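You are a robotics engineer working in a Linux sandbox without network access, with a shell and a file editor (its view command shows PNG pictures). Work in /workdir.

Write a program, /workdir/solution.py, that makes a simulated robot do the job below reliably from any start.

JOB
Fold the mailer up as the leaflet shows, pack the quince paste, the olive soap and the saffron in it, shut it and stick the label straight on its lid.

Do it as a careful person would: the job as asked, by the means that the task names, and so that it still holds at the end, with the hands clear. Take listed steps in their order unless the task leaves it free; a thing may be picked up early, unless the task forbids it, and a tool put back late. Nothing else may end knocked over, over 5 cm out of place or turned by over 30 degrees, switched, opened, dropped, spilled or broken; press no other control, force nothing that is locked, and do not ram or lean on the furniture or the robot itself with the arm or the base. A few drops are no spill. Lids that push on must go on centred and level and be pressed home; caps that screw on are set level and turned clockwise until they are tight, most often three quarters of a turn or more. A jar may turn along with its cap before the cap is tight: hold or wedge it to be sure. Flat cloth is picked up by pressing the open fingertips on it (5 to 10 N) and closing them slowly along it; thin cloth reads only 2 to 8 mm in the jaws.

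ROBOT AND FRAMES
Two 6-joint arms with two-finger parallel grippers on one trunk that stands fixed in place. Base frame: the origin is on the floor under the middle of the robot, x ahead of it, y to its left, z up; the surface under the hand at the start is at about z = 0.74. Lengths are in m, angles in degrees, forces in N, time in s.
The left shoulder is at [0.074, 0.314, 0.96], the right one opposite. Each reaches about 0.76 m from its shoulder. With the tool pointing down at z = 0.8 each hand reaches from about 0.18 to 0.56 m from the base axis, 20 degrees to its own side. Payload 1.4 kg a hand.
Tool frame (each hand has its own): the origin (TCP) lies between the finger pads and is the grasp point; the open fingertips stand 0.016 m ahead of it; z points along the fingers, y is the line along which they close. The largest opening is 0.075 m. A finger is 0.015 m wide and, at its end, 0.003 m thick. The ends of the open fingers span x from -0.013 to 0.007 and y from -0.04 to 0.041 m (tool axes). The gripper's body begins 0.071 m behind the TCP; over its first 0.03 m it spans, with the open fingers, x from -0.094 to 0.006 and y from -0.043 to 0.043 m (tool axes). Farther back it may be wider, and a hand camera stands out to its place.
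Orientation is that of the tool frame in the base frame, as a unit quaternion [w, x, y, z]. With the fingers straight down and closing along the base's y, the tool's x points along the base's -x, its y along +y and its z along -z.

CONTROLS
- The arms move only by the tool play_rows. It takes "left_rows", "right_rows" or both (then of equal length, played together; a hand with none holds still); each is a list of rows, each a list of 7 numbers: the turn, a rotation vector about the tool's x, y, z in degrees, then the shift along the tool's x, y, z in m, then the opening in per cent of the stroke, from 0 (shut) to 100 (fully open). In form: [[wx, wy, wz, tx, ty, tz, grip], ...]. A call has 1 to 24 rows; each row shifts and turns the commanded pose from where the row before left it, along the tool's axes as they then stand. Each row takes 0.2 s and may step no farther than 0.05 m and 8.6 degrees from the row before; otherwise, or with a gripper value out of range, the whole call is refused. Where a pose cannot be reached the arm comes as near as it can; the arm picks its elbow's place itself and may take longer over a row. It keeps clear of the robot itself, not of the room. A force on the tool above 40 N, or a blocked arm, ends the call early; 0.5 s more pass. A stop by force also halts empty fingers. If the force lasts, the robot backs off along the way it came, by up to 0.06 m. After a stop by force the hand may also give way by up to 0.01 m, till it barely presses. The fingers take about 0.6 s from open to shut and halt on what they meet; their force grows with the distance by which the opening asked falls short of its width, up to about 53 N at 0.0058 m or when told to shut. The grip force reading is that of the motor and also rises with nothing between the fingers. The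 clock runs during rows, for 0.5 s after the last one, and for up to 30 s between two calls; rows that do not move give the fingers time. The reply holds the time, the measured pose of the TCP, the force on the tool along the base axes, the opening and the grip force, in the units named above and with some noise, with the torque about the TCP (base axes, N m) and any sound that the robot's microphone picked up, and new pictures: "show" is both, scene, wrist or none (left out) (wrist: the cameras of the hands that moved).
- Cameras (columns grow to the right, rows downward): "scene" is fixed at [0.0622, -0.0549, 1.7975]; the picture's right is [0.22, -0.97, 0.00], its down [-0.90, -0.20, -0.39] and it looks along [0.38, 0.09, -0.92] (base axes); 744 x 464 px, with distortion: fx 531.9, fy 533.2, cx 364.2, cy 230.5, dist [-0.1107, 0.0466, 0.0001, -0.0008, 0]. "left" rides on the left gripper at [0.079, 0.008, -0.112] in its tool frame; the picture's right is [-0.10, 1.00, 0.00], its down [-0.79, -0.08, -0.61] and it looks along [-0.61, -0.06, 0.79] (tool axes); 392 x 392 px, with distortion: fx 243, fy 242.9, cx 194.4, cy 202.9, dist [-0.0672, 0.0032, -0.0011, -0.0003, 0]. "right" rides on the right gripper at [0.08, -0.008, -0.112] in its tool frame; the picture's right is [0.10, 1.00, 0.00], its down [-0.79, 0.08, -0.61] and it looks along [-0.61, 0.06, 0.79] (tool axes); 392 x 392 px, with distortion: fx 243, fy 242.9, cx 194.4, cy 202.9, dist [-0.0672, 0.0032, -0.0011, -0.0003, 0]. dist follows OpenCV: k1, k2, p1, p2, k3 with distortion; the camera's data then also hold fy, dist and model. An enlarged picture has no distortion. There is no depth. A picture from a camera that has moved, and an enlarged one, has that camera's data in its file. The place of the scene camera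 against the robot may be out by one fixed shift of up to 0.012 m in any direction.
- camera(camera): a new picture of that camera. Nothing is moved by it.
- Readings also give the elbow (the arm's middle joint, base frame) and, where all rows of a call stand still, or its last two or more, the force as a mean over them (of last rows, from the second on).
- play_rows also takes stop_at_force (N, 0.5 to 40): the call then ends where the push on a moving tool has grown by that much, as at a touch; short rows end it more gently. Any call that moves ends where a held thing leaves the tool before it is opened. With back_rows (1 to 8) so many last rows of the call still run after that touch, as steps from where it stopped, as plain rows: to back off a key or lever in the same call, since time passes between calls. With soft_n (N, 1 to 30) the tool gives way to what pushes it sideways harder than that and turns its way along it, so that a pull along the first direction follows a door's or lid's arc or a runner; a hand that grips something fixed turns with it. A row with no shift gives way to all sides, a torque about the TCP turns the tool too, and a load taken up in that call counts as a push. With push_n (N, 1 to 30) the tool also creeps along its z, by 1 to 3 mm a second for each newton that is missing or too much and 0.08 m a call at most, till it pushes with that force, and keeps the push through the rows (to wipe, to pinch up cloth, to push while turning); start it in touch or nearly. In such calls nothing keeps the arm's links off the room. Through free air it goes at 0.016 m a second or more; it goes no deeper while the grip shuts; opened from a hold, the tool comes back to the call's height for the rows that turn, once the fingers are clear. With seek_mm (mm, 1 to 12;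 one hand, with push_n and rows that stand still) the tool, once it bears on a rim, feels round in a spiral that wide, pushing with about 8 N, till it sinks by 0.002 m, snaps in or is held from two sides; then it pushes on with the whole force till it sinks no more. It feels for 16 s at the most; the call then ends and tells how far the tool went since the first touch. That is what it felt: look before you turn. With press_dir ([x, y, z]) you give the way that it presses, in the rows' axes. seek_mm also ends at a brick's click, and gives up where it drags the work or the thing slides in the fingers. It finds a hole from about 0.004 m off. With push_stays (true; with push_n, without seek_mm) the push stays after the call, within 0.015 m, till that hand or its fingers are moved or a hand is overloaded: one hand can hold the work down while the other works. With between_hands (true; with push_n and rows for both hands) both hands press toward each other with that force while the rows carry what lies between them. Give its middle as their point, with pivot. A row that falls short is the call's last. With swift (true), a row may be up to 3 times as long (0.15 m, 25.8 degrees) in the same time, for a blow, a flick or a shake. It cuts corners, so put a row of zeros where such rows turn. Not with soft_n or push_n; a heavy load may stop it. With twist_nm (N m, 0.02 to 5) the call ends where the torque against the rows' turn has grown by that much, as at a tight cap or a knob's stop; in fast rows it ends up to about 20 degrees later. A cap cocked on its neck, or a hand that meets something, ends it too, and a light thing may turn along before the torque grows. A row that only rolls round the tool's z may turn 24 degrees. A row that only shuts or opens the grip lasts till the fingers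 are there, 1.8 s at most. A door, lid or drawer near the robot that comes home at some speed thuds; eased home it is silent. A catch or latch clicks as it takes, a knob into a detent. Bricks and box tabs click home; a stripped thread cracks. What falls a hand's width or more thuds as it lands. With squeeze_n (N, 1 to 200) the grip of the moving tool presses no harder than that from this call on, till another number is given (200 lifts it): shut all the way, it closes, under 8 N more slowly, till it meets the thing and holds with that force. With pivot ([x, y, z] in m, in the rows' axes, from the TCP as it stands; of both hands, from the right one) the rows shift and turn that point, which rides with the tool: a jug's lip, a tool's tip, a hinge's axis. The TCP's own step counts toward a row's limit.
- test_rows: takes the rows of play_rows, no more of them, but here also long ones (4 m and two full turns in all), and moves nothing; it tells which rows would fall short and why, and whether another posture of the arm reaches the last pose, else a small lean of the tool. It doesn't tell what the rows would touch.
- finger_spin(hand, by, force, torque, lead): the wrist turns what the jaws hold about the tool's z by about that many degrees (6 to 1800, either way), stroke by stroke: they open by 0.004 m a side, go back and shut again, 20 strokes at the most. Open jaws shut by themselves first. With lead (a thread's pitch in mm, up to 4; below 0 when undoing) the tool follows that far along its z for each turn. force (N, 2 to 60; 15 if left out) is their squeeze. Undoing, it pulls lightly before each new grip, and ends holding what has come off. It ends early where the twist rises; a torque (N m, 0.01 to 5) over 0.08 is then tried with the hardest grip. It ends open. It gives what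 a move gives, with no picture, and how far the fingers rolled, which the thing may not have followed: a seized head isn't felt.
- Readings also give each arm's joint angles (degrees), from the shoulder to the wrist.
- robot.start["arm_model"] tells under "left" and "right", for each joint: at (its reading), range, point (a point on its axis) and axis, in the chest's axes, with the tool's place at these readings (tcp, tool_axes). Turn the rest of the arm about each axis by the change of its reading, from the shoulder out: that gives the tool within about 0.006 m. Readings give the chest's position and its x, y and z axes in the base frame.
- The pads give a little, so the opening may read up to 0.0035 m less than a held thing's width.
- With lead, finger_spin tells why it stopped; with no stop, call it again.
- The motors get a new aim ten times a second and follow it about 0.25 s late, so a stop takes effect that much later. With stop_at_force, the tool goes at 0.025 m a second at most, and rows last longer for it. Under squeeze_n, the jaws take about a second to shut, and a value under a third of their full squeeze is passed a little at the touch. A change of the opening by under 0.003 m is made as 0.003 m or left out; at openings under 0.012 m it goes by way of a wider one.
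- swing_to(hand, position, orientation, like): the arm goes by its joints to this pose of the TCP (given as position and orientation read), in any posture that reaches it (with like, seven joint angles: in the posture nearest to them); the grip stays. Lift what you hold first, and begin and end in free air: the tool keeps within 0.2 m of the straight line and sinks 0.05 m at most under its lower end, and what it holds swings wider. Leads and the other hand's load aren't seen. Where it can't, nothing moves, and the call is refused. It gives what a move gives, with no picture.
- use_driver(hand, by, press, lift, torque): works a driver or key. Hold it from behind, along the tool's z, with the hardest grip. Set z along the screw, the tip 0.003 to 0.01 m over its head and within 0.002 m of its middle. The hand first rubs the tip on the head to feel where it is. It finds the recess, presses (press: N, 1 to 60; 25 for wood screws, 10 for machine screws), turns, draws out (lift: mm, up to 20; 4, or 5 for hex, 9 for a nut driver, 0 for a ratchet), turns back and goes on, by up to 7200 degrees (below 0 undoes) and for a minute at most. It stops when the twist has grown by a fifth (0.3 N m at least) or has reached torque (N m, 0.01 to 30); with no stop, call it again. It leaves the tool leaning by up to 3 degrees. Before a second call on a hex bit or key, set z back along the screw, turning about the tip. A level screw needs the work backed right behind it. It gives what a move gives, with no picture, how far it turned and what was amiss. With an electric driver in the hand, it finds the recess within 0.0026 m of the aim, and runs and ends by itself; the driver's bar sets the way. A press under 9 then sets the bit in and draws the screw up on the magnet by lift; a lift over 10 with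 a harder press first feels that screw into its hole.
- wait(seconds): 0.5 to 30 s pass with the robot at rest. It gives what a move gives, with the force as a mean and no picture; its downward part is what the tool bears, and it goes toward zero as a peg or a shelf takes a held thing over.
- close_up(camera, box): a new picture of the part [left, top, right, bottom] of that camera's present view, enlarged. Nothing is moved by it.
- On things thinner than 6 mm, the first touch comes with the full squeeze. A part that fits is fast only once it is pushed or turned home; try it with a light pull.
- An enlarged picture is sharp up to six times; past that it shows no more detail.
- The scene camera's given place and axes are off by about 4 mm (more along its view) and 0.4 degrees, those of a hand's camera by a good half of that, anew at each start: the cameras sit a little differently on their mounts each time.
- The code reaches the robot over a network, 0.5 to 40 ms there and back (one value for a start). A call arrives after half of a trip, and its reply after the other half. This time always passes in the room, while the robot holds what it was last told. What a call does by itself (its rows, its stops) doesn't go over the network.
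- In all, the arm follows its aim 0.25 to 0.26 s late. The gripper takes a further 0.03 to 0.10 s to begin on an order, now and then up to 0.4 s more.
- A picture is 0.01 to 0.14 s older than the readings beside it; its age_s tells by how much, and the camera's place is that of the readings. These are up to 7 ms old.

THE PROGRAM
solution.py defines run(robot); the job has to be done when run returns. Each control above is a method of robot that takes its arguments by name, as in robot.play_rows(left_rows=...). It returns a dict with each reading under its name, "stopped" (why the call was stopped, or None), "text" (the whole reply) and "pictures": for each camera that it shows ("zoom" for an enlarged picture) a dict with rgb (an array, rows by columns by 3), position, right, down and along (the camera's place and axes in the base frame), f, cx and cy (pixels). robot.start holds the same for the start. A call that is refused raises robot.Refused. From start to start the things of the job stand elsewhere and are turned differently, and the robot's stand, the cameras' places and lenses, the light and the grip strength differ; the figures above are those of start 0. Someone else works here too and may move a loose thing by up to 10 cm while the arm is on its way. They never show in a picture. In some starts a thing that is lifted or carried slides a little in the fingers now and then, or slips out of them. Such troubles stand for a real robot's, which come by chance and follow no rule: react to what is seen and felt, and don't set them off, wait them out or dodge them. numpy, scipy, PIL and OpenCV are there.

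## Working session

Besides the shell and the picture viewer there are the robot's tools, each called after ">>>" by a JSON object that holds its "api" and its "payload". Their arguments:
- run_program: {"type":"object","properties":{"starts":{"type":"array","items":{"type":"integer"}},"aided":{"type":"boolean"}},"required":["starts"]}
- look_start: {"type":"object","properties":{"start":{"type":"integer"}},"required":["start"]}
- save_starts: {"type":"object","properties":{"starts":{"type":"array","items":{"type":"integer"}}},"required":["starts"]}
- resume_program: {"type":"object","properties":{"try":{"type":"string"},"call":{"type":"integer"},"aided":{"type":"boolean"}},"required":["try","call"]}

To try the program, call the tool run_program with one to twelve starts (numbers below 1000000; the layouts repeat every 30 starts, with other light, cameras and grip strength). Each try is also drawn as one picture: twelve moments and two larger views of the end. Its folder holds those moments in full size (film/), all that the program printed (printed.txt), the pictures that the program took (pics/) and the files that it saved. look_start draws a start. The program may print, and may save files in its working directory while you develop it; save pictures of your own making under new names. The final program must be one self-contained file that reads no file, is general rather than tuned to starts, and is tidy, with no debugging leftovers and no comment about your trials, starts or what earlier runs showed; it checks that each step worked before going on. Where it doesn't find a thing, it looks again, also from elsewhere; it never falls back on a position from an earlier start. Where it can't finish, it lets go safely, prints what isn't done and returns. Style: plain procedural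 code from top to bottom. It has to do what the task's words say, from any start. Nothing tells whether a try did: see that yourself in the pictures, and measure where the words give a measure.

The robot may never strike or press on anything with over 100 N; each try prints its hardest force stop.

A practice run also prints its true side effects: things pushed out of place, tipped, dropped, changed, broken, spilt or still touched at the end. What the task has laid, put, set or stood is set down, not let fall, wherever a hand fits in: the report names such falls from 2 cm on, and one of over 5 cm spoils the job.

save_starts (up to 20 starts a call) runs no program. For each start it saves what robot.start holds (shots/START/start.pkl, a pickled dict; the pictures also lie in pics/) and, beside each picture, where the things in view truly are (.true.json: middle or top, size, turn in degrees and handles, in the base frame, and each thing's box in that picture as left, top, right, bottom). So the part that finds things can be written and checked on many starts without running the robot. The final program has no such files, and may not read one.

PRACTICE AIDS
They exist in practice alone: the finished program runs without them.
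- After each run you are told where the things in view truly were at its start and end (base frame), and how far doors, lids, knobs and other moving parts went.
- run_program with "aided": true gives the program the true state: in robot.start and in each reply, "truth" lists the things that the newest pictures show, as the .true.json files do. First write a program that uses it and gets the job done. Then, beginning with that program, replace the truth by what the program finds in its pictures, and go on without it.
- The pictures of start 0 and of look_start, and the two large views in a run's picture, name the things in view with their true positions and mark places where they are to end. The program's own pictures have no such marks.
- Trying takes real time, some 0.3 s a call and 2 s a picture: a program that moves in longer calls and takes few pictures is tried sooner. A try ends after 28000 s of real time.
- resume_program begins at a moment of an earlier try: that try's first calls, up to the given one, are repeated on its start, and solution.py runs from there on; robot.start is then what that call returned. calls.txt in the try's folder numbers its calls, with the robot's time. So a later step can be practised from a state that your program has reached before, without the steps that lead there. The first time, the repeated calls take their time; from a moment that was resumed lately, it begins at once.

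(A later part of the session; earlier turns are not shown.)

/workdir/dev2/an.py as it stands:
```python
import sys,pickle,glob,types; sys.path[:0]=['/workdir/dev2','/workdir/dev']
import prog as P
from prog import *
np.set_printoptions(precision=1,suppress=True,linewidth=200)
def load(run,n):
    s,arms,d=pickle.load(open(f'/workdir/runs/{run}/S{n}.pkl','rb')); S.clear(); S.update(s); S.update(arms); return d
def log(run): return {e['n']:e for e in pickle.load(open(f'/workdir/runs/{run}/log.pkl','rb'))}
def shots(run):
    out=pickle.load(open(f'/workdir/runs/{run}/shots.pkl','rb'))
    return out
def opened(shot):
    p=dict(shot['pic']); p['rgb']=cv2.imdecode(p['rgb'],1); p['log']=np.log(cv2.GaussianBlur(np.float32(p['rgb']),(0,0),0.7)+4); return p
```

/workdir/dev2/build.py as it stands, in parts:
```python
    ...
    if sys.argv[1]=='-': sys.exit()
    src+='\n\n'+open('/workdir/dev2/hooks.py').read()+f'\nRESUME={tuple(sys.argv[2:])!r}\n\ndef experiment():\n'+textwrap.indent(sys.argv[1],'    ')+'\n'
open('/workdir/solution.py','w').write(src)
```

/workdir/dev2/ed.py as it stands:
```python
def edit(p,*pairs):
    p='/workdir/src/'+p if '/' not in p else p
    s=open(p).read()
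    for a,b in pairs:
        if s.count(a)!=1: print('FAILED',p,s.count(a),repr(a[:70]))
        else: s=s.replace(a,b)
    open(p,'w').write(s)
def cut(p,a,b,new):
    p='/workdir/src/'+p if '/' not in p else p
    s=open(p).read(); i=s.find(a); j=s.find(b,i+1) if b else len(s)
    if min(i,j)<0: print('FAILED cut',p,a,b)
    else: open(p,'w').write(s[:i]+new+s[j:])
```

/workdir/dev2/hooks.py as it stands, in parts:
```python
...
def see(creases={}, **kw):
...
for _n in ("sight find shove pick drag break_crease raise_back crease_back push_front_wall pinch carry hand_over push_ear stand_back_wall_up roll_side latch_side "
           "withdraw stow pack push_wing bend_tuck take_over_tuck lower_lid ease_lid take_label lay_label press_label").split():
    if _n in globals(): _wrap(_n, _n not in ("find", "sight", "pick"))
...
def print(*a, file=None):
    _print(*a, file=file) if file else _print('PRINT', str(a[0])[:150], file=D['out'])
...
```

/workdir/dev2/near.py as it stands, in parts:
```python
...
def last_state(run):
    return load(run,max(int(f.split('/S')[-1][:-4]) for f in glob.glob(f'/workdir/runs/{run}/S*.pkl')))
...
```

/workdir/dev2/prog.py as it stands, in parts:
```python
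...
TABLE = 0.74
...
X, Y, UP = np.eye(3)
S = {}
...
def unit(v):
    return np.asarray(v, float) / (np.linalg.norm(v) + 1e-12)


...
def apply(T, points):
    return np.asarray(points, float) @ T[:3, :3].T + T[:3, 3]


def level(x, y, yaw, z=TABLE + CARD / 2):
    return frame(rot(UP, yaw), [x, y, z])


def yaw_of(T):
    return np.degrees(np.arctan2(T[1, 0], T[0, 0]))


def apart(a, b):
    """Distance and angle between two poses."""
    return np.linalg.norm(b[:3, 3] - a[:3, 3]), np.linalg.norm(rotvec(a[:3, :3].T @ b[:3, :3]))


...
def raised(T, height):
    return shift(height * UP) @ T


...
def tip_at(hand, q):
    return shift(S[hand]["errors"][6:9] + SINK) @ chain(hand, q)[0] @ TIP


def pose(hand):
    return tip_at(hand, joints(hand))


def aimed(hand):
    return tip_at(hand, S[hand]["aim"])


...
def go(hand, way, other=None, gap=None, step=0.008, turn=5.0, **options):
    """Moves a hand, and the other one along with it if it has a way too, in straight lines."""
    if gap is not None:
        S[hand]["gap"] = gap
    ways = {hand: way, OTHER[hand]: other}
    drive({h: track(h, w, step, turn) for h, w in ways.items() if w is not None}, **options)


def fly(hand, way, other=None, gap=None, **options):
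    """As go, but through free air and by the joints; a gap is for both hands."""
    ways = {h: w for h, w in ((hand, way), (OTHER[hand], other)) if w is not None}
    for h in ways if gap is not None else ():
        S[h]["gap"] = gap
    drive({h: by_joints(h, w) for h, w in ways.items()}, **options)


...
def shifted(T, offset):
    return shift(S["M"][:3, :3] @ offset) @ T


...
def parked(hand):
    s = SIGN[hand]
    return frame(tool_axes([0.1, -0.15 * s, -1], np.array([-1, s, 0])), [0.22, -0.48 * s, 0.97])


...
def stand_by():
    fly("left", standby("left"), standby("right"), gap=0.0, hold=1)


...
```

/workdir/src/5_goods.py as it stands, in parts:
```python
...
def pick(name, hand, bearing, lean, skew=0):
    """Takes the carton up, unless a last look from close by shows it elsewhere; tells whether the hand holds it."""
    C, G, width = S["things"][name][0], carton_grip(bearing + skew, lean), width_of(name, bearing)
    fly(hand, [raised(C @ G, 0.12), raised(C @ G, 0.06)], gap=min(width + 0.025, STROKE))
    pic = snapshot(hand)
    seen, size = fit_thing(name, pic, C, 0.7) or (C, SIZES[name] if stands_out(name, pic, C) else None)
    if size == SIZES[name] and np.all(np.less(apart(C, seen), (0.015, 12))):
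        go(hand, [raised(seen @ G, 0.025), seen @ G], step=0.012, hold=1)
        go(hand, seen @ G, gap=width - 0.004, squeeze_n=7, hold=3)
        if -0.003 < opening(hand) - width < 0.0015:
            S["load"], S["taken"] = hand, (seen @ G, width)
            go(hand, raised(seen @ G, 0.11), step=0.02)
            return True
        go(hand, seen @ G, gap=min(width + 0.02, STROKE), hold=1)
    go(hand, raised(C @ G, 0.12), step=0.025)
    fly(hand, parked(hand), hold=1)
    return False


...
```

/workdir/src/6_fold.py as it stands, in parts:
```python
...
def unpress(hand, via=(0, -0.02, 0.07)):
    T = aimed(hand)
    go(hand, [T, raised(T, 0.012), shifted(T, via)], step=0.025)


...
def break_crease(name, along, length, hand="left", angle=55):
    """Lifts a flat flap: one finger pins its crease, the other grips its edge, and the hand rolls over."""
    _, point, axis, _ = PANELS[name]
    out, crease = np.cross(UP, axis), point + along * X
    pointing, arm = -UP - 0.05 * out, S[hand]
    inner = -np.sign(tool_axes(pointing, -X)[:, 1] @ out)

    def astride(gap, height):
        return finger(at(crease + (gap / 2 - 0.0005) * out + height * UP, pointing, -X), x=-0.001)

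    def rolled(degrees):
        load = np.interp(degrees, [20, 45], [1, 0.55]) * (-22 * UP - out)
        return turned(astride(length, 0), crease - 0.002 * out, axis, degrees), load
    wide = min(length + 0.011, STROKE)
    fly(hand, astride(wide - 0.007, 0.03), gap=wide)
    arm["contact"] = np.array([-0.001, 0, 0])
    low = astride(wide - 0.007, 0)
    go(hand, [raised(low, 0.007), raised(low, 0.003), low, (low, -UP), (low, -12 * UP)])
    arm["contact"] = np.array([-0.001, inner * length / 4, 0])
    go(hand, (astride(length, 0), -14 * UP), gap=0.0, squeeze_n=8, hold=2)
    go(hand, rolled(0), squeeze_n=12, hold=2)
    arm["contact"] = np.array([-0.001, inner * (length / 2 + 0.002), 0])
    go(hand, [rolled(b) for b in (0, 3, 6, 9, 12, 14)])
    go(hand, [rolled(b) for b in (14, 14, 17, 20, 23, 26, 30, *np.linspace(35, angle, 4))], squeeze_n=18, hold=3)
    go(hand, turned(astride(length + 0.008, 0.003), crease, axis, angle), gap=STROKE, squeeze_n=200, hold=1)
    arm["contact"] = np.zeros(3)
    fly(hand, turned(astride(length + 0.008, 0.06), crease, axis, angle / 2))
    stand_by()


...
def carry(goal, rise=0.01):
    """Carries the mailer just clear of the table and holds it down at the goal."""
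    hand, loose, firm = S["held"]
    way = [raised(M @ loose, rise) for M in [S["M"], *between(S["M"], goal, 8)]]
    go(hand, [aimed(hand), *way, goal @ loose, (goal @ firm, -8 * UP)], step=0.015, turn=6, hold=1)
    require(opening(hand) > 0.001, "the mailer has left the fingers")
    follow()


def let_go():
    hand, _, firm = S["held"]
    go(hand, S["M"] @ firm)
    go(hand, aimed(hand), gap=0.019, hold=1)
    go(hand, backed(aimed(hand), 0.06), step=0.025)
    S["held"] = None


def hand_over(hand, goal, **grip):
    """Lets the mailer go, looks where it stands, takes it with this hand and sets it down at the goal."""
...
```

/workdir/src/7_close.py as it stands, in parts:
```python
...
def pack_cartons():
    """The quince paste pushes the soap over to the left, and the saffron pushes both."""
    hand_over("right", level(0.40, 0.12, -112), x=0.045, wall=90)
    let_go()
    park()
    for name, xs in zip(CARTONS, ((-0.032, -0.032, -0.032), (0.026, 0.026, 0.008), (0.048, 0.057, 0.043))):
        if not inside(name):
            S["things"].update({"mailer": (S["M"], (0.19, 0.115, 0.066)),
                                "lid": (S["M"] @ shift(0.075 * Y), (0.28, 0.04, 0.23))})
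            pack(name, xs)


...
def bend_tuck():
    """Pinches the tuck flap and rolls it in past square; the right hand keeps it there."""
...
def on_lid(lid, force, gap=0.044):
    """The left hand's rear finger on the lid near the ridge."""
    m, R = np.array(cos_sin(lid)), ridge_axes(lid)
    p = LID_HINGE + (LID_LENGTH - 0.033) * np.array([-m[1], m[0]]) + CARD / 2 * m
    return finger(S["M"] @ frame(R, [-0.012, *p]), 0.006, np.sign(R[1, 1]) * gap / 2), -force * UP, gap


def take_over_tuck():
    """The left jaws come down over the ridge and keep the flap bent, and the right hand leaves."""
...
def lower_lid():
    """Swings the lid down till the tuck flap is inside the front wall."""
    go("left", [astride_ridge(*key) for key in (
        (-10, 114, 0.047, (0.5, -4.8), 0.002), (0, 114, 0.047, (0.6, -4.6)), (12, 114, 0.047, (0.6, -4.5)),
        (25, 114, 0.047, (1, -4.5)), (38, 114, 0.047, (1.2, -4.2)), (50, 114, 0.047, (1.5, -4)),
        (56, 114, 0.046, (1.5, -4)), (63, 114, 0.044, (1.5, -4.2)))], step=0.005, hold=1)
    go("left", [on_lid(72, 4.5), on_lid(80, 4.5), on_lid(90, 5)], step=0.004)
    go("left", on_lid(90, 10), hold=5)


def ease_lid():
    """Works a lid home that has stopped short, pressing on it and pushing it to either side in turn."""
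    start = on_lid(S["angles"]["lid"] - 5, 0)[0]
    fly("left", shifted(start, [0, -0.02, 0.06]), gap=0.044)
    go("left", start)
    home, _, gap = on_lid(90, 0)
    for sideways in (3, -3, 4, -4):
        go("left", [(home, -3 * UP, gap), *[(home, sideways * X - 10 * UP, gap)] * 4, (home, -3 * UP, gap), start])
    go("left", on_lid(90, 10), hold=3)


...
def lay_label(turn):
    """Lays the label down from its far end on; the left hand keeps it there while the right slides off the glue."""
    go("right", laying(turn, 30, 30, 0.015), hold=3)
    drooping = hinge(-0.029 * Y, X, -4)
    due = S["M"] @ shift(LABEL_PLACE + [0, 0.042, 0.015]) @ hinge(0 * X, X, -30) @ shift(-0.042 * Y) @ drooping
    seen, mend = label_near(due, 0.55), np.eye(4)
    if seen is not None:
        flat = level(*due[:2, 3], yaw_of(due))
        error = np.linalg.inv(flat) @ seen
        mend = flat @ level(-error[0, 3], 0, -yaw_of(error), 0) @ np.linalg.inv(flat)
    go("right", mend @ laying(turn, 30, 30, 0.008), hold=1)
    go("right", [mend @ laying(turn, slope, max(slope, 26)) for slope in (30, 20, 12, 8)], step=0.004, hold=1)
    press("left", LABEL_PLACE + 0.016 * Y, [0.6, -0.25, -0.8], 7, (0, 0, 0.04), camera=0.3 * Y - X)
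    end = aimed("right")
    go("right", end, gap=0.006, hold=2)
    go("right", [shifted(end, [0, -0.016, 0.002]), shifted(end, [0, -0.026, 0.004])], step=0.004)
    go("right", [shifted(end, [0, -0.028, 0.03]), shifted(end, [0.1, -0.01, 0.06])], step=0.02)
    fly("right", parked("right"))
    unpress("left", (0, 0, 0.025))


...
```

```bash
cd /workdir; cat > /tmp/a.py <<'EOF'
import sys; sys.path[:0]=['/workdir/dev2']
from an import *
from near import last_state
for run in sorted(glob.glob('/workdir/runs/102_*')):
    run=run.split('/')[-1]; last_state(run); L=log(run); sh=shots(run); o=[]
    for name,hand in (('quince paste','left'),('saffron','right')):
        k=[i for i,s in enumerate(sh) if s['fn'][-1]=='stow' and s['pic']['camera']==hand][-1]; s=sh[k]
        e=[e for n,e in L.items() if n<s['n'] and e['fn'][-1]=='set_down'][-2]
        Mi=np.linalg.inv(s['M']); tip=apply(Mi,tip_at(hand,e['q'][hand])[:3,3])[0]*1000+(1.6 if hand=='right' else 0)
        seen=apply(Mi,sh[k+1]['things'][name][0][:3,3])[0]*1000
        tr=s['truth']; m=tr['mailer']; true=apply(np.linalg.inv(level(*m['centre'][:2],m['yaw'])),tr[name]['centre'])[0]*1000
        Mt=s['gauge']@level(*m['centre'][:2],m['yaw'])
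        o.append(f"{name[:4]} tip{tip:.0f} seen{seen:.1f} true{true:.1f} Merr{(np.linalg.inv(Mt)@s['M'])[0,3]*1000:.1f}")
    print(run,' | '.join(o))
EOF
python3 /tmp/a.py
```

```text
102_start30 quin tip8 seen8.0 true11.1 Merr0.0 | saff tip42 seen31.0 true38.9 Merr-0.4
102_start32 quin tip9 seen10.0 true12.2 Merr0.7 | saff tip43 seen20.5 true41.4 Merr0.3
102_start33 quin tip8 seen9.0 true12.9 Merr2.1 | saff tip40 seen27.0 true44.8 Merr0.5
102_start38 quin tip11 seen11.5 true11.9 Merr0.6 | saff tip41 seen26.0 true43.1 Merr0.6
102_start41 quin tip9 seen7.8 true11.8 Merr0.2 | saff tip44 seen24.7 true41.4 Merr0.2
102_start45 quin tip8 seen8.8 true11.0 Merr2.5 | saff tip41 seen27.5 true34.8 Merr2.0
102_start46 quin tip7 seen7.8 true10.0 Merr0.2 | saff tip45 seen25.5 true50.9 Merr-3.0
102_start49 quin tip8 seen7.8 true8.8 Merr1.0 | saff tip43 seen22.5 true40.3 Merr0.5
102_start53 quin tip8 seen8.0 true10.3 Merr0.5 | saff tip42 seen28.0 true42.7 Merr-0.4
102_start55 quin tip8 seen7.5 true10.7 Merr1.1 | saff tip43 seen23.3 true45.9 Merr1.0
102_start56 quin tip9 seen8.8 true12.5 Merr2.9 | saff tip43 seen25.0 true38.3 Merr2.2
102_start58 quin tip8 seen8.0 true10.5 Merr1.7 | saff tip43 seen22.8 true49.0 Merr1.6
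```

```bash
cd /workdir; cat > /tmp/a.py <<'EOF'
import sys; sys.path[:0]=['/workdir/dev2']
from an import *
from near import last_state
for run in sorted(glob.glob('/workdir/runs/102_*')):
    run=run.split('/')[-1]; last_state(run); L=log(run); sh=shots(run); o=[]
    name,hand='saffron','right'
    k=[i for i,s in enumerate(sh) if s['fn'][-1]=='stow' and s['pic']['camera']==hand][-1]; s=sh[k]
    e=[e for n,e in L.items() if n<s['n'] and e['fn'][-1]=='set_down'][-2]
    Mi=np.linalg.inv(s['M']); tip=apply(Mi,tip_at(hand,e['q'][hand])[:3,3])[0]*1000+1.6
    tr=s['truth']; m=tr['mailer']; true=apply(np.linalg.inv(level(*m['centre'][:2],m['yaw'])),tr[name]['centre'])[0]*1000
    Mt=s['gauge']@level(*m['centre'][:2],m['yaw']); me=(np.linalg.inv(Mt)@s['M'])[0,3]*1000
    ps=[e for n,e in L.items() if n<s['n'] and e['fn'][-1]=='pick'][-4:]
    p=[x for x in sh if x['fn'][-1]=='pick'][-1]; t=p['truth'][name]; C=p['gauge']@level(*t['centre'][:2],t['yaw'],TABLE)
    g=ps[-2]; T,A=tip_at(hand,g['q'][hand]),tip_at(hand,g['aim'][hand]); back=unit(T[:3,0]*[1,1,0])
    print(run,f"true-tip {true-tip-me:.1f} | track {-(T-A)[:3,3]@back*1000:.1f} z{(T-A)[2,3]*1000:.1f} | aim vs truth {(C[:3,3]-A[:3,3])@back*1000-1.6:.1f} fresh {name in p['fresh']} |",np.round(A[:2,3]*1000),round(yaw_of(A)))
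EOF
python3 /tmp/a.py
```

```text
102_start30 true-tip -2.9 | track -5.0 z-1.5 | aim vs truth 1.1 fresh True | [ 378. -214.] -74
102_start32 true-tip -2.0 | track -6.3 z-4.1 | aim vs truth -5.8 fresh True | [ 381. -212.] -166
102_start33 true-tip 4.0 | track 1.4 z0.5 | aim vs truth -3.7 fresh True | [ 388. -271.] 123
102_start38 true-tip 1.2 | track -2.2 z-1.5 | aim vs truth -1.9 fresh True | [ 384. -207.] -172
102_start41 true-tip -2.5 | track -5.4 z1.0 | aim vs truth -5.0 fresh True | [ 421. -285.] -158
102_start45 true-tip -8.4 | track -7.0 z-1.4 | aim vs truth -1.4 fresh True | [ 273. -203.] -107
102_start46 true-tip 9.4 | track 1.9 z0.3 | aim vs truth -1.8 fresh True | [ 376. -363.] 79
102_start49 true-tip -3.4 | track -4.6 z-3.9 | aim vs truth -0.5 fresh True | [ 384. -216.] -132
102_start53 true-tip 0.8 | track -1.0 z-4.8 | aim vs truth 2.5 fresh True | [ 383. -210.] -75
102_start55 true-tip 1.6 | track -2.2 z-2.2 | aim vs truth 1.8 fresh True | [ 382. -243.] -78
102_start56 true-tip -6.6 | track -6.8 z-3.8 | aim vs truth -0.5 fresh True | [ 376. -211.] -164
102_start58 true-tip 4.9 | track 0.9 z-0.3 | aim vs truth -0.2 fresh True | [ 363. -365.] 125
```

```bash
cd /workdir; F='s/ (LBE|LFE|LI|LO|LT|RBE|RFE|RI|RO|RT|ba|fr)[0-9-]+//g'; /tmp/g 102_start45 975 1034 "$F" 130 | grep ease_lid; for s in 30 32 33 38 41 46 49 53 55 56 58; do grep lower_lid runs/102_start$s/calls_log.txt | grep -v '!!' | tail -1 | grep -o " e\[[^]]*\]" | tr '\n' ' '; done; echo; /tmp/g 102_start38 1066 1100 "$F; s/\|M.*//" 150;  sed -n '/== 12/,$p' runs/102_start38/log.txt | cut -c1-330 | grep -v "^.see\|^..find" | head -20
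```

```text
977 ease_lid:1898 |l p[-7,-60,147] e[0,-1,1] F[1,4,0] g44 |M(409,99,-90.2) t0 LW100 li78 RW99 tu100
979 ease_lid:1899 |l p[-9,-41,83] e[-1,-3,-3] F[1,-1,3] g44 |M(409,99,-90.2) t0 LW100 li78 RW99 tu100
981 ease_lid:1902 |l p[-7,-39,87] e[1,-1,1] F[0,6,-1] g44 |M(409,99,-90.2) t0 LW100 li79 RW99 tu99
983 ease_lid:1902 |l p[-9,-41,86] e[-1,-2,1] F[-1,4,0] g44 |M(409,99,-90.2) t0 LW100 li79 RW99 tu99
985 ease_lid:1902 |l p[-8,-40,86] e[0,-2,0] F[0,5,-2] g44 |M(409,99,-90.2) t0 LW100 li79 RW99 tu99
987 ease_lid:1902 |l p[-8,-40,87] e[0,-1,1] F[-1,3,-1] g44 |M(409,99,-90.2) t0 LW100 li79 RW99 tu99
989 ease_lid:1903 |l p[-9,-36,81] e[-2,5,9] F[-2,-5,17] g44 |M(409,99,-90.2) t0 LW101 li79 RW99 tu99
1022 ease_lid:1898 |l p[-8,-59,148] e[-1,0,2] F[-1,2,0] g44 |M(409,98,-90.2) t0 LW100 li79 RW99 tu99
1024 ease_lid:1899 |l p[-8,-40,84] e[-1,-1,-1] F[1,0,1] g44 |M(409,98,-90.2) t0 LW100 li79 RW99 tu99
1026 ease_lid:1902 |l p[-8,-37,87] e[0,1,1] F[0,4,-1] g44 |M(409,98,-90.2) t0 LW99 li92 RW99 tu88
1028 ease_lid:1902 |l p[-8,-37,87] e[-1,1,2] F[-1,4,0] g44 |M(409,98,-90.2) t0 LW99 li92 RW99 tu88
1030 ease_lid:1902 |l p[-8,-38,86] e[0,1,1] F[-1,4,-2] g44 |M(409,98,-90.2) t0 LW99 li92 RW99 tu88
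1032 ease_lid:1902 |l p[-8,-38,86] e[0,1,0] F[-1,3,-2] g44 |M(409,98,-90.2) t0 LW99 li92 RW99 tu88
1034 ease_lid:1903 |l p[-15,-47,69] e[-8,-7,-4] F[-1,-5,14] g44 |M(409,98,-90.2) t0 LW99 li92 RW99 tu88
 e[-4,5,-2]  e[-2,9,-3]  e[-5,0,-2]  e[-7,3,-4]  e[-5,1,-2]  e[-6,-1,-3]  e[-3,3,-4]  e[-5,3,-3]  e[-4,5,-4]  e[-6,4,-3]  e[-5,4,-3] 
1066 lay_label:1982 |r p[16,-24,108] e[0,-5,1] F[0,0,1] g0/36 
1068 lay_label:1983 |r p[17,-30,75] e[0,-2,1] F[1,1,1] g0/36 
1070 press:1384 |l p[21,9,106] e[1,-3,-2] F[-1,-7,0] g0/43 
1072 press:1385 |l p[22,10,68] e[2,-2,1] F[-2,-1,10] g0/43 
1074 lay_label:1986 |r p[17,-30,71] e[0,-2,-3] F[3,0,1] g7 
1076 lay_label:1987 |r p[17,-57,74] e[0,-3,-4] F[-8,0,-2] g7 
1083 settle:259 
1085 withdraw:2055 |l p[23,8,69] e[0,-2,0] F[0,3,2] g14 
1087 withdraw:2055 |l p[-11,26,117] e[1,2,2] F[-1,-4,0] g14 
1089 retreat:2042 |l p[-368,-169,232] e[2,1,1] F[-4,3,3] g14 
1091 retreat:2042 |l p[-376,-185,231] e[1,1,2] F[-2,2,1] g14 
1092 settle:259 
1094 withdraw:2055 |r p[17,-58,73] e[0,0,0] F[3,0,1] g21 
== 12 stick_label @1043 1047s real 2181s cpu 115s
.take_label() @1046-1061 1073s M(407,103,-90.4) t0 mine[0.2,-1.8,0.3] ba91 fr89 LBE90 LFE90 LI99 LO90 LT80 LW100 li91 RBE90 RFE90 RI99 RO90 RT80 RW99 tu88 label[14.0,-5.0,-0.0] z[0.861, 0.907] t35
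  ?? 1077 ['lay_label:1988', 'go:462', 'drive:2236'] right hand would fall short: row 2 (row 2: the arm would meet the other arm; short by 0.006 m and 0.0 degrees; another posture of the arm reaches the last pose)
  ?? 1078 ['lay_label:1988', 'go:462', 'drive:2236'] right hand would fall short: row 2 (row 2: the arm would meet the other arm; short by 0.006 m and 0.0 degrees; another posture of the arm reaches the last pose)
  ?? 1079 ['lay_label:1988', 'go:462', 'drive:2236'] right hand would fall short: row 2 (row 2: the arm would meet the other arm; short by 0.006 m and 0.0 degrees; another posture of the arm reaches the last pose)
  ?? 1080 ['lay_label:1988', 'go:462', 'drive:2236'] right hand would fall short: row 2 (row 2: the arm would meet the other arm; short by 0.006 m and 0.0 degrees; another posture of the arm reaches the last pose)
  ?? 1081 ['lay_label:1988', 'go:462', 'drive:2236'] right hand would fall short: row 2 (row 2: the arm would meet the other arm; short by 0.006 m and 0.0 degrees; another posture of the arm reaches the last pose)
.lay_label(-15) @1061-1081 TROUBLE right hand would fall short: row 2 (row 2: the arm would meet the other arm; short by 0.006 m and 0.0 degrees; another posture of the arm reaches the last pose) M(407,103,-90.4) t0 mine[0.2,-1.8,0.3] ba91 fr89 LBE90 LFE90 LI99 LO90 LT80 LW100 li91 RBE90 RFE90 RI99 RO90 RT80 RW99 tu88
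FAIL right hand would fall short: row 2 (row 2: the arm would meet the other arm; short by 0.006 m and 0.0 degrees; another posture of the arm reaches the last pose) ['stick_label:2009', 'lay_label:1988', 'go:462', 'drive:2236', 'drive:422'] @1081
PRINT Trouble: right hand would fall short: row 2 (row 2: the arm would meet the other arm; short by 0.006 m and 0.0 degrees; another posture of the arm rea
  ?? 1095 ['<lambda>:2053', 'go:462', 'drive:2236'] right hand would fall short: row 1..(row 1: the arm would meet the robot's body; short by 0.012 m and 0.0 degrees; no clear posture reaches the last pose from here; it does with the tool turned by [6.
  ?? 1096 ['<lambda>:2053', 'go:462', 'drive:2236'] right hand would fall short: row 1..(row 1: the arm would meet the robot's body; short by 0.012 m and 0.0 degrees; no clear posture reaches the last pose from here; it does with the tool turned by [6.
  ?? 1097 ['<lambda>:2053', 'go:462', 'drive:2236'] right hand would fall short: row 1..(row 1: the arm would meet the robot's body; short by 0.012 m and 0.0 degrees; no clear posture reaches the last pose from here; it does with the tool turned by [6.
  ?? 1098 ['<lambda>:2053', 'go:462', 'drive:2236'] right hand would fall short: row 1..(row 1: the arm would meet the robot's body; short by 0.012 m and 0.0 degrees; no clear posture reaches the last pose from here; it does with the tool turned by [6.
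  ?? 1099 ['<lambda>:2053', 'go:462', 'drive:2236'] right hand would fall short: row 1..(row 1: the arm would meet the robot's body; short by 0.012 m and 0.0 degrees; no clear posture reaches the last pose from here; it does with the tool turned by [6.
PRINT The right hand is hindered: right hand would fall short: row 1, 2, 3, 4 (row 1: the arm would meet the robot's body; short by 0.012 m and 0.0 degrees;
.withdraw() @1082-1103 1108s M(410,101,-90.4) t0 mine[-1.8,-4.8,0.3] ba91 fr89 LBE90 LFE90 LI99 LO90 LT80 LW100 li92 RBE90 RFE90 RI99 RO90 RT80 RW99 tu88
.press_label() @1113-1133 1149s M(410,101,-90.4) t0 mine[0.1,-1.6,0.4] ba91 fr89 LBE90 LFE90 LI99 LO90 LT80 LW100 li92 RBE90 RFE90 RI99 RO90 RT80 RW99 tu88 label[22.0,-6.0,-0.0] z[0.804, 0.808] t3
== end @1134 1149s real 2330s cpu 121s M(410,101,-90.4) t0 mine[0.1,-1.6,0.4] ba91 fr89 LBE90 LFE90 LI99 LO90 LT80 LW100 li92 RBE90 RFE90 RI99 RO90 RT80 RW99 tu88
```

```bash
cd /workdir; python3 dev2/near.py 102_start38 1068 1076 25 | tr ',' '\n' | grep -E "^[0-9]|/r\." | tr '\n' ' '; echo; grep -c "??" runs/102_start*/log.txt | tr '\n' ' ' | sed 's/runs.102_start//g; s/.log.txt//g'; echo; grep -h "??" runs/102_start*/log.txt | sed -E "s/ *\?\? [0-9]+ //; s/row [0-9.]+//g; s/short by.*//; s/'drive:[0-9]+'//" | cut -c1-150 | sort | uniq -c | sort -rn | head -20
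```

```text
1068 1070 1072 1074 1076 
30:0 32:0 33:0 38:10 41:0 45:0 46:0 49:0 53:0 55:2 56:0 58:0 
      5 ['lay_label:1988', 'go:462', ] right hand would fall short:  (: the arm would meet the other arm; 
      5 ['<lambda>:2053', 'go:462', ] right hand would fall short: (: the arm would meet the robot's body; 
      1 ['set_aside:1243', 'wrapper:2162', 'shove:1184'] left hand would fall short: (: the arm would meet the robot's body; 
      1 ['set_aside:1243', 'wrapper:2162', 'shove:1184'] left hand would fall short:  (: the arm would meet the robot's body; 
```

```bash
cd /workdir; cat > /tmp/e.py <<'EOF'
import sys; sys.path[:0]=['/workdir/dev2']
from ed import *
edit('7_close.py',
 ('''    go("right", [shifted(end, [0, -0.028, 0.03]), shifted(end, [0.1, -0.01, 0.06])], step=0.02)
    fly("right", parked("right"))
    unpress("left", (0, 0, 0.025))
''','''    unpress("left", (-0.05, 0.02, 0.04))
    go("right", [shifted(end, [0.01, -0.028, 0.025]), shifted(end, [0.1, -0.01, 0.06])], step=0.02)
    fly("right", parked("right"))
'''),
 ('(0.026, 0.026, 0.008), (0.048, 0.057, 0.043)','(0.026, 0.026, 0.006), (0.048, 0.056, 0.041)'),
 ('''step=0.004)
    go("left", on_lid(90, 10), hold=5)
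''','step=0.004)\n'))
cut('7_close.py','def ease_lid():','    stand_by()\n    S["angles"]["tuck"] = 88','''def press_lid():
    """Presses the lid home; while it stops short, it is worked to either side in turn."""
    home, _, gap = on_lid(90, 0)
    for sideways in (0, 3, -3, 4, -4, 5, -5, 5, -5):
        go("left", [(home, -4 * UP, gap), (home, sideways * X - 10 * UP, gap)], hold=5)
        if pose("left")[2, 3] < home[2, 3] + 0.003:
            break
        go("left", [(home, -2 * UP, gap), raised(home, 0.016)])
    go("left", [aimed("left"), raised(home, 0.02), shifted(home, [0, -0.02, 0.09])])


def shut_lid():
    if S["angles"]["lid"] > 70:
        fly("left", shifted(on_lid(75, 0)[0], [0, -0.02, 0.06]), gap=0.044)
        go("left", on_lid(75, 0))
    else:
        if S["held"] and S["held"][0] == "left":
            carry(level(0.41, 0.10, -90))
        else:
            hand_over("left", level(0.41, 0.10, -90), x=0.04, lean=1.1, wall=89.5, height=0.045)
        see()
        bend_tuck()
        let_go()
        take_over_tuck()
        lower_lid()
    press_lid()
''')
edit('6_fold.py',('''    go(hand, [aimed(hand), *way, goal @ loose, (goal @ firm, -8 * UP)], step=0.015, turn=6, hold=1)
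''','''    down = [raised(goal @ loose, 0.004), goal @ loose, *((goal @ firm, -force * UP) for force in (1, 4, 8))]
    go(hand, [aimed(hand), *way, *down], step=0.015, turn=6, hold=1)
'''))
edit('5_goods.py',('go(hand, [raised(seen @ G, 0.025), seen @ G], step=0.012, hold=1)','go(hand, [raised(seen @ G, 0.025), seen @ G], step=0.012, hold=6, feel=hand)'))
edit('/workdir/dev2/hooks.py',('lower_lid ease_lid','lower_lid press_lid'))
EOF
python3 /tmp/e.py; python3 dev2/build.py -; ls runs/102_start58/film | tr '\n' ' '; python3 - <<'EOF'
import sys; sys.path[:0]=['/workdir/dev2']
from an import *
ims=[]
for r in ('102_start58','102_start45'):
    s=shots(r)[-1]; ims.append(cv2.resize(opened(s)['rgb'][...,::-1],(558,348)))
    print(s['truth']['label'])
cv2.imwrite('/tmp/z.png',np.hstack(ims))
EOF
```

```text
00_0s.png 01_39s.png 02_83s.png 03_124s.png 04_179s.png 05_250s.png 06_387s.png 07_530s.png 08_657s.png 09_768s.png 10_948s.png 11_1100s.png {'name': 'label', 'centre': [0.409, 0.076, 0.806], 'size': [0.056, 0.084, 0.0], 'yaw': -90.0, 'tilt': 3, 'foot_top_z': [0.804, 0.808]}
{'name': 'label', 'centre': [0.407, 0.081, 0.806], 'size': [0.056, 0.084, 0.0], 'yaw': -90.0, 'tilt': 3, 'foot_top_z': [0.804, 0.808]}
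```

View /tmp/z.png

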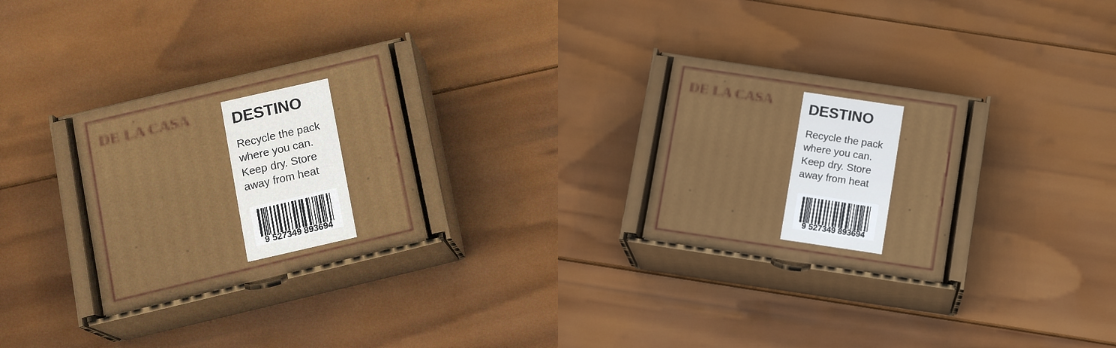

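```bash
cd /workdir; grep -E "pick\(.*(False|TROUBLE)|stow\(.*TROUBLE|shove\(" runs/09[4-9]_start*/log.txt runs/102_start*/log.txt | cut -c6-120; python3 - <<'EOF'
import sys; sys.path[:0]=['/workdir/dev2']
from an import *
for run in sorted(glob.glob('/workdir/runs/09[4-9]_*')+glob.glob('/workdir/runs/102_*')):
    try: L=list(log(run.split('/')[-1]).values())
    except Exception: continue
    for a,b in zip(L,L[1:]):
        if a['true'] is not None and b['true'] is not None and (d:=apart(a['true'],b['true'])[0])>0.025 and b['fn'][-1] not in('drag','carry') and 'survey' not in b['fn']: print(run[-11:],b['n'],b['fn'][-2:],round(d*1000))
EOF
awk 'length>120{print FILENAME": "FNR": "length}' src/*.py | tr '\n' ';'
```

```text
095_start19/log.txt:.pick(saffron,right,270,55,15) @109-123 114s False (703,-119,52.1) in box[118.1,290.9,154.0] z0
095_start19/log.txt:.pick(saffron,right,270,55,15) @132-146 135s False (704,-119,52.1) in box[117.9,291.9,154.0] z0
095_start19/log.txt:.pick(saffron,right,270,55,15) @155-169 156s False (705,-118,53.1) in box[116.7,292.7,155.0] z0
095_start19/log.txt:.pick(saffron,right,270,55,15) @178-192 177s False (705,-119,53.1) in box[117.7,292.9,155.0] z0
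095_start19/log.txt:.pick(saffron,right,270,55,15) @201-215 198s False (709,-119,62.1) in box[116.8,296.8,164.0] z0
095_start19/log.txt:.pick(saffron,right,270,55,15) @224-238 219s False (709,-119,62.1) in box[116.8,296.8,164.0] z0
095_start19/log.txt:.pick(saffron,right,270,55,15) @247-261 240s False (709,-117,62.1) in box[114.9,296.4,164.0] z0
096_start11/log.txt:.pick(olive soap,left,0,20,0) @117-125 56s False (412,359,-62.0) in box[172.0,-153.6,162.0] z0.
096_start11/log.txt:.pick(olive soap,left,0,20,0) @134-142 68s False (412,359,-62.0) in box[172.0,-153.6,162.0] z0.
096_start11/log.txt:.pick(olive soap,left,0,20,0) @151-159 79s False (412,359,-62.0) in box[172.0,-153.6,162.0] z0.
096_start11/log.txt:.pick(olive soap,left,0,20,0) @168-176 90s False (412,359,-62.0) in box[172.0,-153.6,162.0] z0.
096_start11/log.txt:.pick(olive soap,left,0,20,0) @185-193 101s False (412,359,-62.0) in box[172.0,-153.6,162.0] z0
096_start11/log.txt:.pick(olive soap,left,0,20,0) @202-210 112s False (412,359,-62.0) in box[172.0,-153.6,162.0] z0
096_start11/log.txt:.pick(olive soap,left,0,20,0) @219-227 123s False (412,359,-62.0) in box[172.0,-153.6,162.0] z0
096_start11/log.txt:.pick(olive soap,left,0,20,0) @236-244 134s False (412,359,-62.0) in box[172.0,-153.6,162.0] z0
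096_start11/log.txt:.pick(olive soap,left,0,20,0) @253-261 146s False (412,359,-62.0) in box[172.0,-153.6,162.0] z0
096_start11/log.txt:.pick(olive soap,left,0,20,0) @270-278 157s False (412,359,-62.0) in box[172.0,-153.6,162.0] z0
096_start11/log.txt:.pick(olive soap,left,0,20,0) @287-295 168s False (412,359,-62.0) in box[172.0,-153.6,162.0] z0
096_start11/log.txt:.pick(olive soap,left,0,20,0) @304-312 179s False (412,359,-62.0) in box[172.0,-153.6,162.0] z0
096_start11/log.txt:.pick(olive soap,left,0,20,0) @336-344 198s False (412,359,-62.0) in box[172.0,-153.6,162.0] z0
096_start11/log.txt:.pick(olive soap,left,0,20,0) @353-361 209s False (412,359,-62.0) in box[172.0,-153.6,162.0] z0
096_start11/log.txt:.pick(olive soap,left,0,20,0) @370-378 221s False (412,359,-62.0) in box[172.0,-153.6,162.0] z0
096_start11/log.txt:.pick(olive soap,left,0,20,0) @387-395 232s False (412,359,-62.0) in box[172.0,-153.6,162.0] z0
096_start11/log.txt:.pick(olive soap,left,0,20,0) @404-412 243s False (412,359,-62.0) in box[172.0,-153.6,162.0] z0
096_start11/log.txt:.pick(olive soap,left,0,20,0) @421-429 254s False (412,359,-62.0) in box[172.0,-153.6,162.0] z0
096_start11/log.txt:.pick(olive soap,left,0,20,0) @438-446 265s False (412,359,-62.0) in box[172.0,-153.6,162.0] z0
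096_start11/log.txt:.pick(olive soap,left,0,20,0) @455-463 276s False (412,359,-62.0) in box[172.0,-153.6,162.0] z0
096_start11/log.txt:.pick(olive soap,left,0,20,0) @472-480 287s False (412,359,-62.0) in box[172.0,-153.6,162.0] z0
096_start11/log.txt:.pick(olive soap,left,0,20,0) @489-497 298s False (412,359,-62.0) in box[172.0,-153.6,162.0] z0
096_start11/log.txt:.pick(olive soap,left,0,20,0) @506-514 310s False (412,359,-62.0) in box[172.0,-153.6,162.0] z0
096_start11/log.txt:.pick(olive soap,left,0,20,0) @523-531 321s False (412,359,-62.0) in box[172.0,-153.6,162.0] z0
096_start11/log.txt:.pick(olive soap,left,0,20,0) @553-561 338s False (412,359,-62.0) in box[172.0,-153.6,162.0] z0
096_start11/log.txt:.pick(olive soap,left,0,20,0) @570-578 349s False (412,359,-62.0) in box[172.0,-153.6,162.0] z0
096_start11/log.txt:.pick(olive soap,left,0,20,0) @587-595 360s False (412,359,-62.0) in box[172.0,-153.6,162.0] z0
096_start11/log.txt:.pick(olive soap,left,0,20,0) @604-612 372s False (412,359,-62.0) in box[172.0,-153.6,162.0] z0
096_start11/log.txt:.pick(olive soap,left,0,20,0) @621-629 383s False (412,359,-62.0) in box[172.0,-153.6,162.0] z0
096_start11/log.txt:.pick(olive soap,left,0,20,0) @638-646 394s False (412,359,-62.0) in box[172.0,-153.6,162.0] z0
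096_start11/log.txt:.pick(olive soap,left,0,20,0) @655-663 405s False (412,359,-62.0) in box[172.0,-153.6,162.0] z0
096_start11/log.txt:.pick(olive soap,left,0,20,0) @672-680 416s False (412,359,-62.0) in box[172.0,-153.6,162.0] z0
096_start11/log.txt:.pick(olive soap,left,0,20,0) @689-697 427s False (412,359,-62.0) in box[172.0,-153.6,162.0] z0
096_start11/log.txt:.pick(olive soap,left,0,20,0) @706-714 438s False (412,359,-62.0) in box[172.0,-153.6,162.0] z0
096_start11/log.txt:.pick(olive soap,left,0,20,0) @723-731 450s False (412,359,-62.0) in box[172.0,-153.6,162.0] z0
096_start11/log.txt:.pick(olive soap,left,0,20,0) @740-748 461s False (412,359,-62.0) in box[172.0,-153.6,162.0] z0
096_start15/log.txt:.pick(quince paste,left,180,20,0) @196-206 TROUBLE stopped in row 6 (left hand): the held thing
096_start15/log.txt:..pick(quince paste,left,0,28) @890-900 TROUBLE stopped in row 6 (left hand): the held thing le
096_start19/log.txt:.pick(saffron,right,270,55,15) @179-193 117s False (704,-120,51.1) in box[118.9,292.1,153.0] z0
096_start19/log.txt:.pick(saffron,right,270,55,15) @202-216 138s False (704,-120,52.1) in box[118.9,292.1,154.0] z0
096_start3/log.txt:.pick(quince paste,left,0,35,0) @117-125 56s False (716,317,178.6) in box[-184.4,307.6,-94.0] z0
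097_start44/log.txt:.pick(quince paste,left,0,20,0) @78-92 82s False (512,288,-125.8) in box[-98.0,-225.7,31.0] z0.
097_start47/log.txt:..pick(quince paste,left,0,28) @694-704 TROUBLE stopped in row 6 (left hand): the held thing le
098_start34/log.txt:..pick(olive soap,left,0,45,0) @619-633 656s False (665,448,-174.3) in box[-364.9,256.3,-82.0] 
098_start52/log.txt:..pick(quince paste,left,0,28) @769-777 787s False (373,432,34.3) in box[-336.5,-37.7,127.0] z0
098_start55/log.txt:.shove(quince paste) @117-131 119s True (278,318,-96.1) in box[-270.6,87.7,-38.0] z0.749 t0
098_start56/log.txt:..shove(saffron) @850-861 842s True (379,-213,-74.6) in box[307.2,-1.3,18.0] z0.748 t0
098_start56/log.txt:..shove(saffron) @869-880 862s True (379,-213,-74.6) in box[307.2,-1.3,18.0] z0.748 t0
098_start56/log.txt:..shove(saffron) @888-899 882s True (379,-213,-74.6) in box[307.2,-1.3,18.0] z0.748 t0
098_start56/log.txt:..shove(saffron) @907-918 902s True (379,-213,-74.6) in box[307.2,-1.3,18.0] z0.748 t0
098_start56/log.txt:..shove(saffron) @926-937 921s True (379,-213,-74.6) in box[307.2,-1.3,18.0] z0.748 t0
098_start56/log.txt:..shove(saffron) @939-939 921s False (379,-213,-74.6) in box[307.2,-1.3,18.0] z0.748 t0
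098_start56/log.txt:..shove(saffron) @986-986 997s False (379,-213,-74.6) in box[313.2,-8.5,17.0] z0.748 t0
098_start56/log.txt:..shove(saffron) @1039-1050 1092s True (379,-213,-74.6) in box[311.2,-6.6,17.0] z0.748 t0
098_start56/log.txt:..shove(saffron) @1052-1052 1092s False (379,-213,-74.6) in box[311.2,-6.6,17.0] z0.748 t0
102_start33/log.txt:..pick(olive soap,left,0,28) @647-661 681s False (415,554,52.3) in box[-418.4,-134.9,163.0] z0.
102_start38/log.txt:..pick(quince paste,left,0,28) @750-760 TROUBLE stopped in row 6 (left hand): the held thing le
102_start45/log.txt:.pick(quince paste,left,180,20,0) @78-86 78s False (342,337,145.8) in box[-126.7,352.5,155.0] z
102_start49/log.txt:.pick(olive soap,left,180,45,0) @47-55 57s False (740,128,-25.3) in box[-128.1,266.2,77.0] z0.7
102_start49/log.txt:.pick(saffron,right,270,55,15) @126-140 126s False (713,-118,51.7) in box[117.9,291.9,154.0] z0
102_start49/log.txt:.pick(saffron,right,270,55,15) @149-163 146s False (713,-117,52.7) in box[116.9,291.7,155.0] z0
102_start49/log.txt:.pick(saffron,right,270,55,15) @172-186 166s False (714,-113,55.7) in box[112.8,291.8,158.0] z0
102_start55/log.txt:.shove(quince paste) @91-105 100s True (334,354,-82.1) in box[-271.5,154.3,-24.0] z0.749 t0
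095_start15 596 ['hand_over', 'let_go'] 31
/095_start2 499 ['hand_over', 'let_go'] 30
095_start28 472 ['hand_over', 'let_go'] 30
/095_start6 739 ['hand_over', 'let_go'] 51
src/1_geometry.py: 188: 121;src/2_motion.py: 55: 125;src/3_vision.py: 268: 123;src/4_fit.py: 51: 122;src/4_fit.py: 56: 135;src/4_fit.py: 62: 127;src/4_fit.py: 80: 122;src/5_goods.py: 83: 126;src/5_goods.py: 87: 126;src/5_goods.py: 90: 130;src/5_goods.py: 177: 122;src/5_goods.py: 191: 122;src/5_goods.py: 203: 121;src/6_fold.py: 168: 122;src/6_fold.py: 185: 126;src/6_fold.py: 225: 123;src/6_fold.py: 249: 128;src/6_fold.py: 370: 128;src/6_fold.py: 371: 124;src/6_fold.py: 373: 123;src/6_fold.py: 388: 128;src/7_close.py: 59: 123;src/7_close.py: 92: 121;src/7_close.py: 118: 127;src/7_close.py: 173: 123;src/7_close.py: 195: 124;src/7_close.py: 239: 127;src/8_run.py: 22: 130;
```

```bash
cd /workdir; sed -n '/== 1 /,/== 2 /p' runs/102_start49/log.txt | grep -v "find(label\|find(olive\|find(quince" | cut -c1-130; /tmp/g 102_start49 126 210 's/\|M.*//' 100 | grep -E "pick:12(0[0-9]|1[0-9])" | head -24; grep -n "def pick" -A16 solution.py | cut -c1-60 | grep -n "go(" 
```

```text
== 1 clear_table @36 43s real 41s cpu 3s
.find(saffron) @42-44 43s (712,-120,51.1) off[0.7,-0.2,0.4]
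.pick(olive soap,left,180,45,0) @47-55 57s False (740,128,-25.3) in box[-128.1,266.2,77.0] z0.749 t0
.find(saffron) @59-61 57s (712,-120,50.8) off[0.7,-0.2,0.1]
.pick(olive soap,left,180,55,0) @64-74 72s True (732,126,-26.3) in box[-124.5,258.8,76.0] z0.844 t2
.find(saffron) @90-92 84s (713,-120,50.5) off[0.8,-0.6,-0.2]
.pick(quince paste,left,0,20,0) @95-105 96s True (462,407,-129.3) in box[-342.1,-64.5,-27.0] z0.859 t0
.find(saffron) @121-123 105s (712,-120,50.5) off[0.7,0.2,-0.2]
.pick(saffron,right,270,55,15) @126-140 126s False (713,-118,51.7) in box[117.9,291.9,154.0] z0.748 t0
.find(saffron) @144-146 126s (713,-117,52.1) off[0.8,0.2,0.3]
.pick(saffron,right,270,55,15) @149-163 146s False (713,-117,52.7) in box[116.9,291.7,155.0] z0.748 t0
.find(saffron) @167-169 146s (713,-117,53.0) off[0.9,0.1,0.3]
.pick(saffron,right,270,55,15) @172-186 166s False (714,-113,55.7) in box[112.8,291.8,158.0] z0.748 t0
.find(saffron) @190-192 166s (714,-112,56.4) off[1.0,-0.0,0.7]
.pick(saffron,right,270,55,15) @195-205 181s True (709,-112,70.7) in box[112.9,286.7,173.0] z0.848 t2
.find(saffron) @221-223 194s (386,-217,136.1) off[-0.6,-1.2,-0.7]
== 2 lay_out @223 194s real 216s cpu 12s
132 pick:1201 |r p[116,304,10] e[-1,2,2] F[4,-6,3] g75 
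134 pick:1202 |r p[115,305,9] e[-2,3,2] F[-1,1,1] g58/7 
136 pick:1207 |r p[115,305,9] e[-2,3,2] F[0,0,1] g72 
138 pick:1208 |r p[119,296,124] e[-2,0,-3] F[1,0,-2] g72 
140 pick:1209 |r p[575,-116,230] e[-1,-4,2] F[0,2,0] g72 
155 pick:1201 |r p[114,300,8] e[0,-1,1] F[4,-5,1] g75 
157 pick:1202 |r p[111,301,10] e[-2,0,3] F[1,-2,1] g58/6 
159 pick:1207 |r p[111,302,10] e[-3,1,3] F[1,-1,0] g71 
161 pick:1208 |r p[117,295,124] e[-1,-2,-3] F[2,-2,-3] g71 
163 pick:1209 |r p[577,-116,228] e[1,-3,0] F[2,2,1] g71 
178 pick:1201 |r p[110,302,10] e[-2,0,2] F[4,-6,2] g74 
180 pick:1202 |r p[109,305,11] e[-3,2,4] F[-1,1,2] g58/6 
182 pick:1207 |r p[109,304,11] e[-4,2,4] F[2,-3,2] g72 
184 pick:1208 |r p[116,297,124] e[-1,0,-3] F[-3,3,-2] g72 
186 pick:1209 |r p[577,-114,231] e[1,-1,3] F[2,2,2] g72 
201 pick:1201 |r p[107,302,11] e[-1,0,4] F[3,-5,2] g75 
203 pick:1202 |r p[106,305,11] e[-2,3,4] F[0,0,1] g52/5 
205 pick:1205 |r p[109,301,113] e[1,-1,-4] F[0,0,-2] g52/5 
8:1201-        go(hand, [raised(seen @ G, 0.025), seen @ G], s
9:1202-        go(hand, seen @ G, gap=width - 0.004, squeeze_n
12:1205-            go(hand, raised(seen @ G, 0.11), step=0.02)
14:1207-        go(hand, seen @ G, gap=min(width + 0.02, STROKE
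15:1208-    go(hand, raised(C @ G, 0.12), step=0.025)
```

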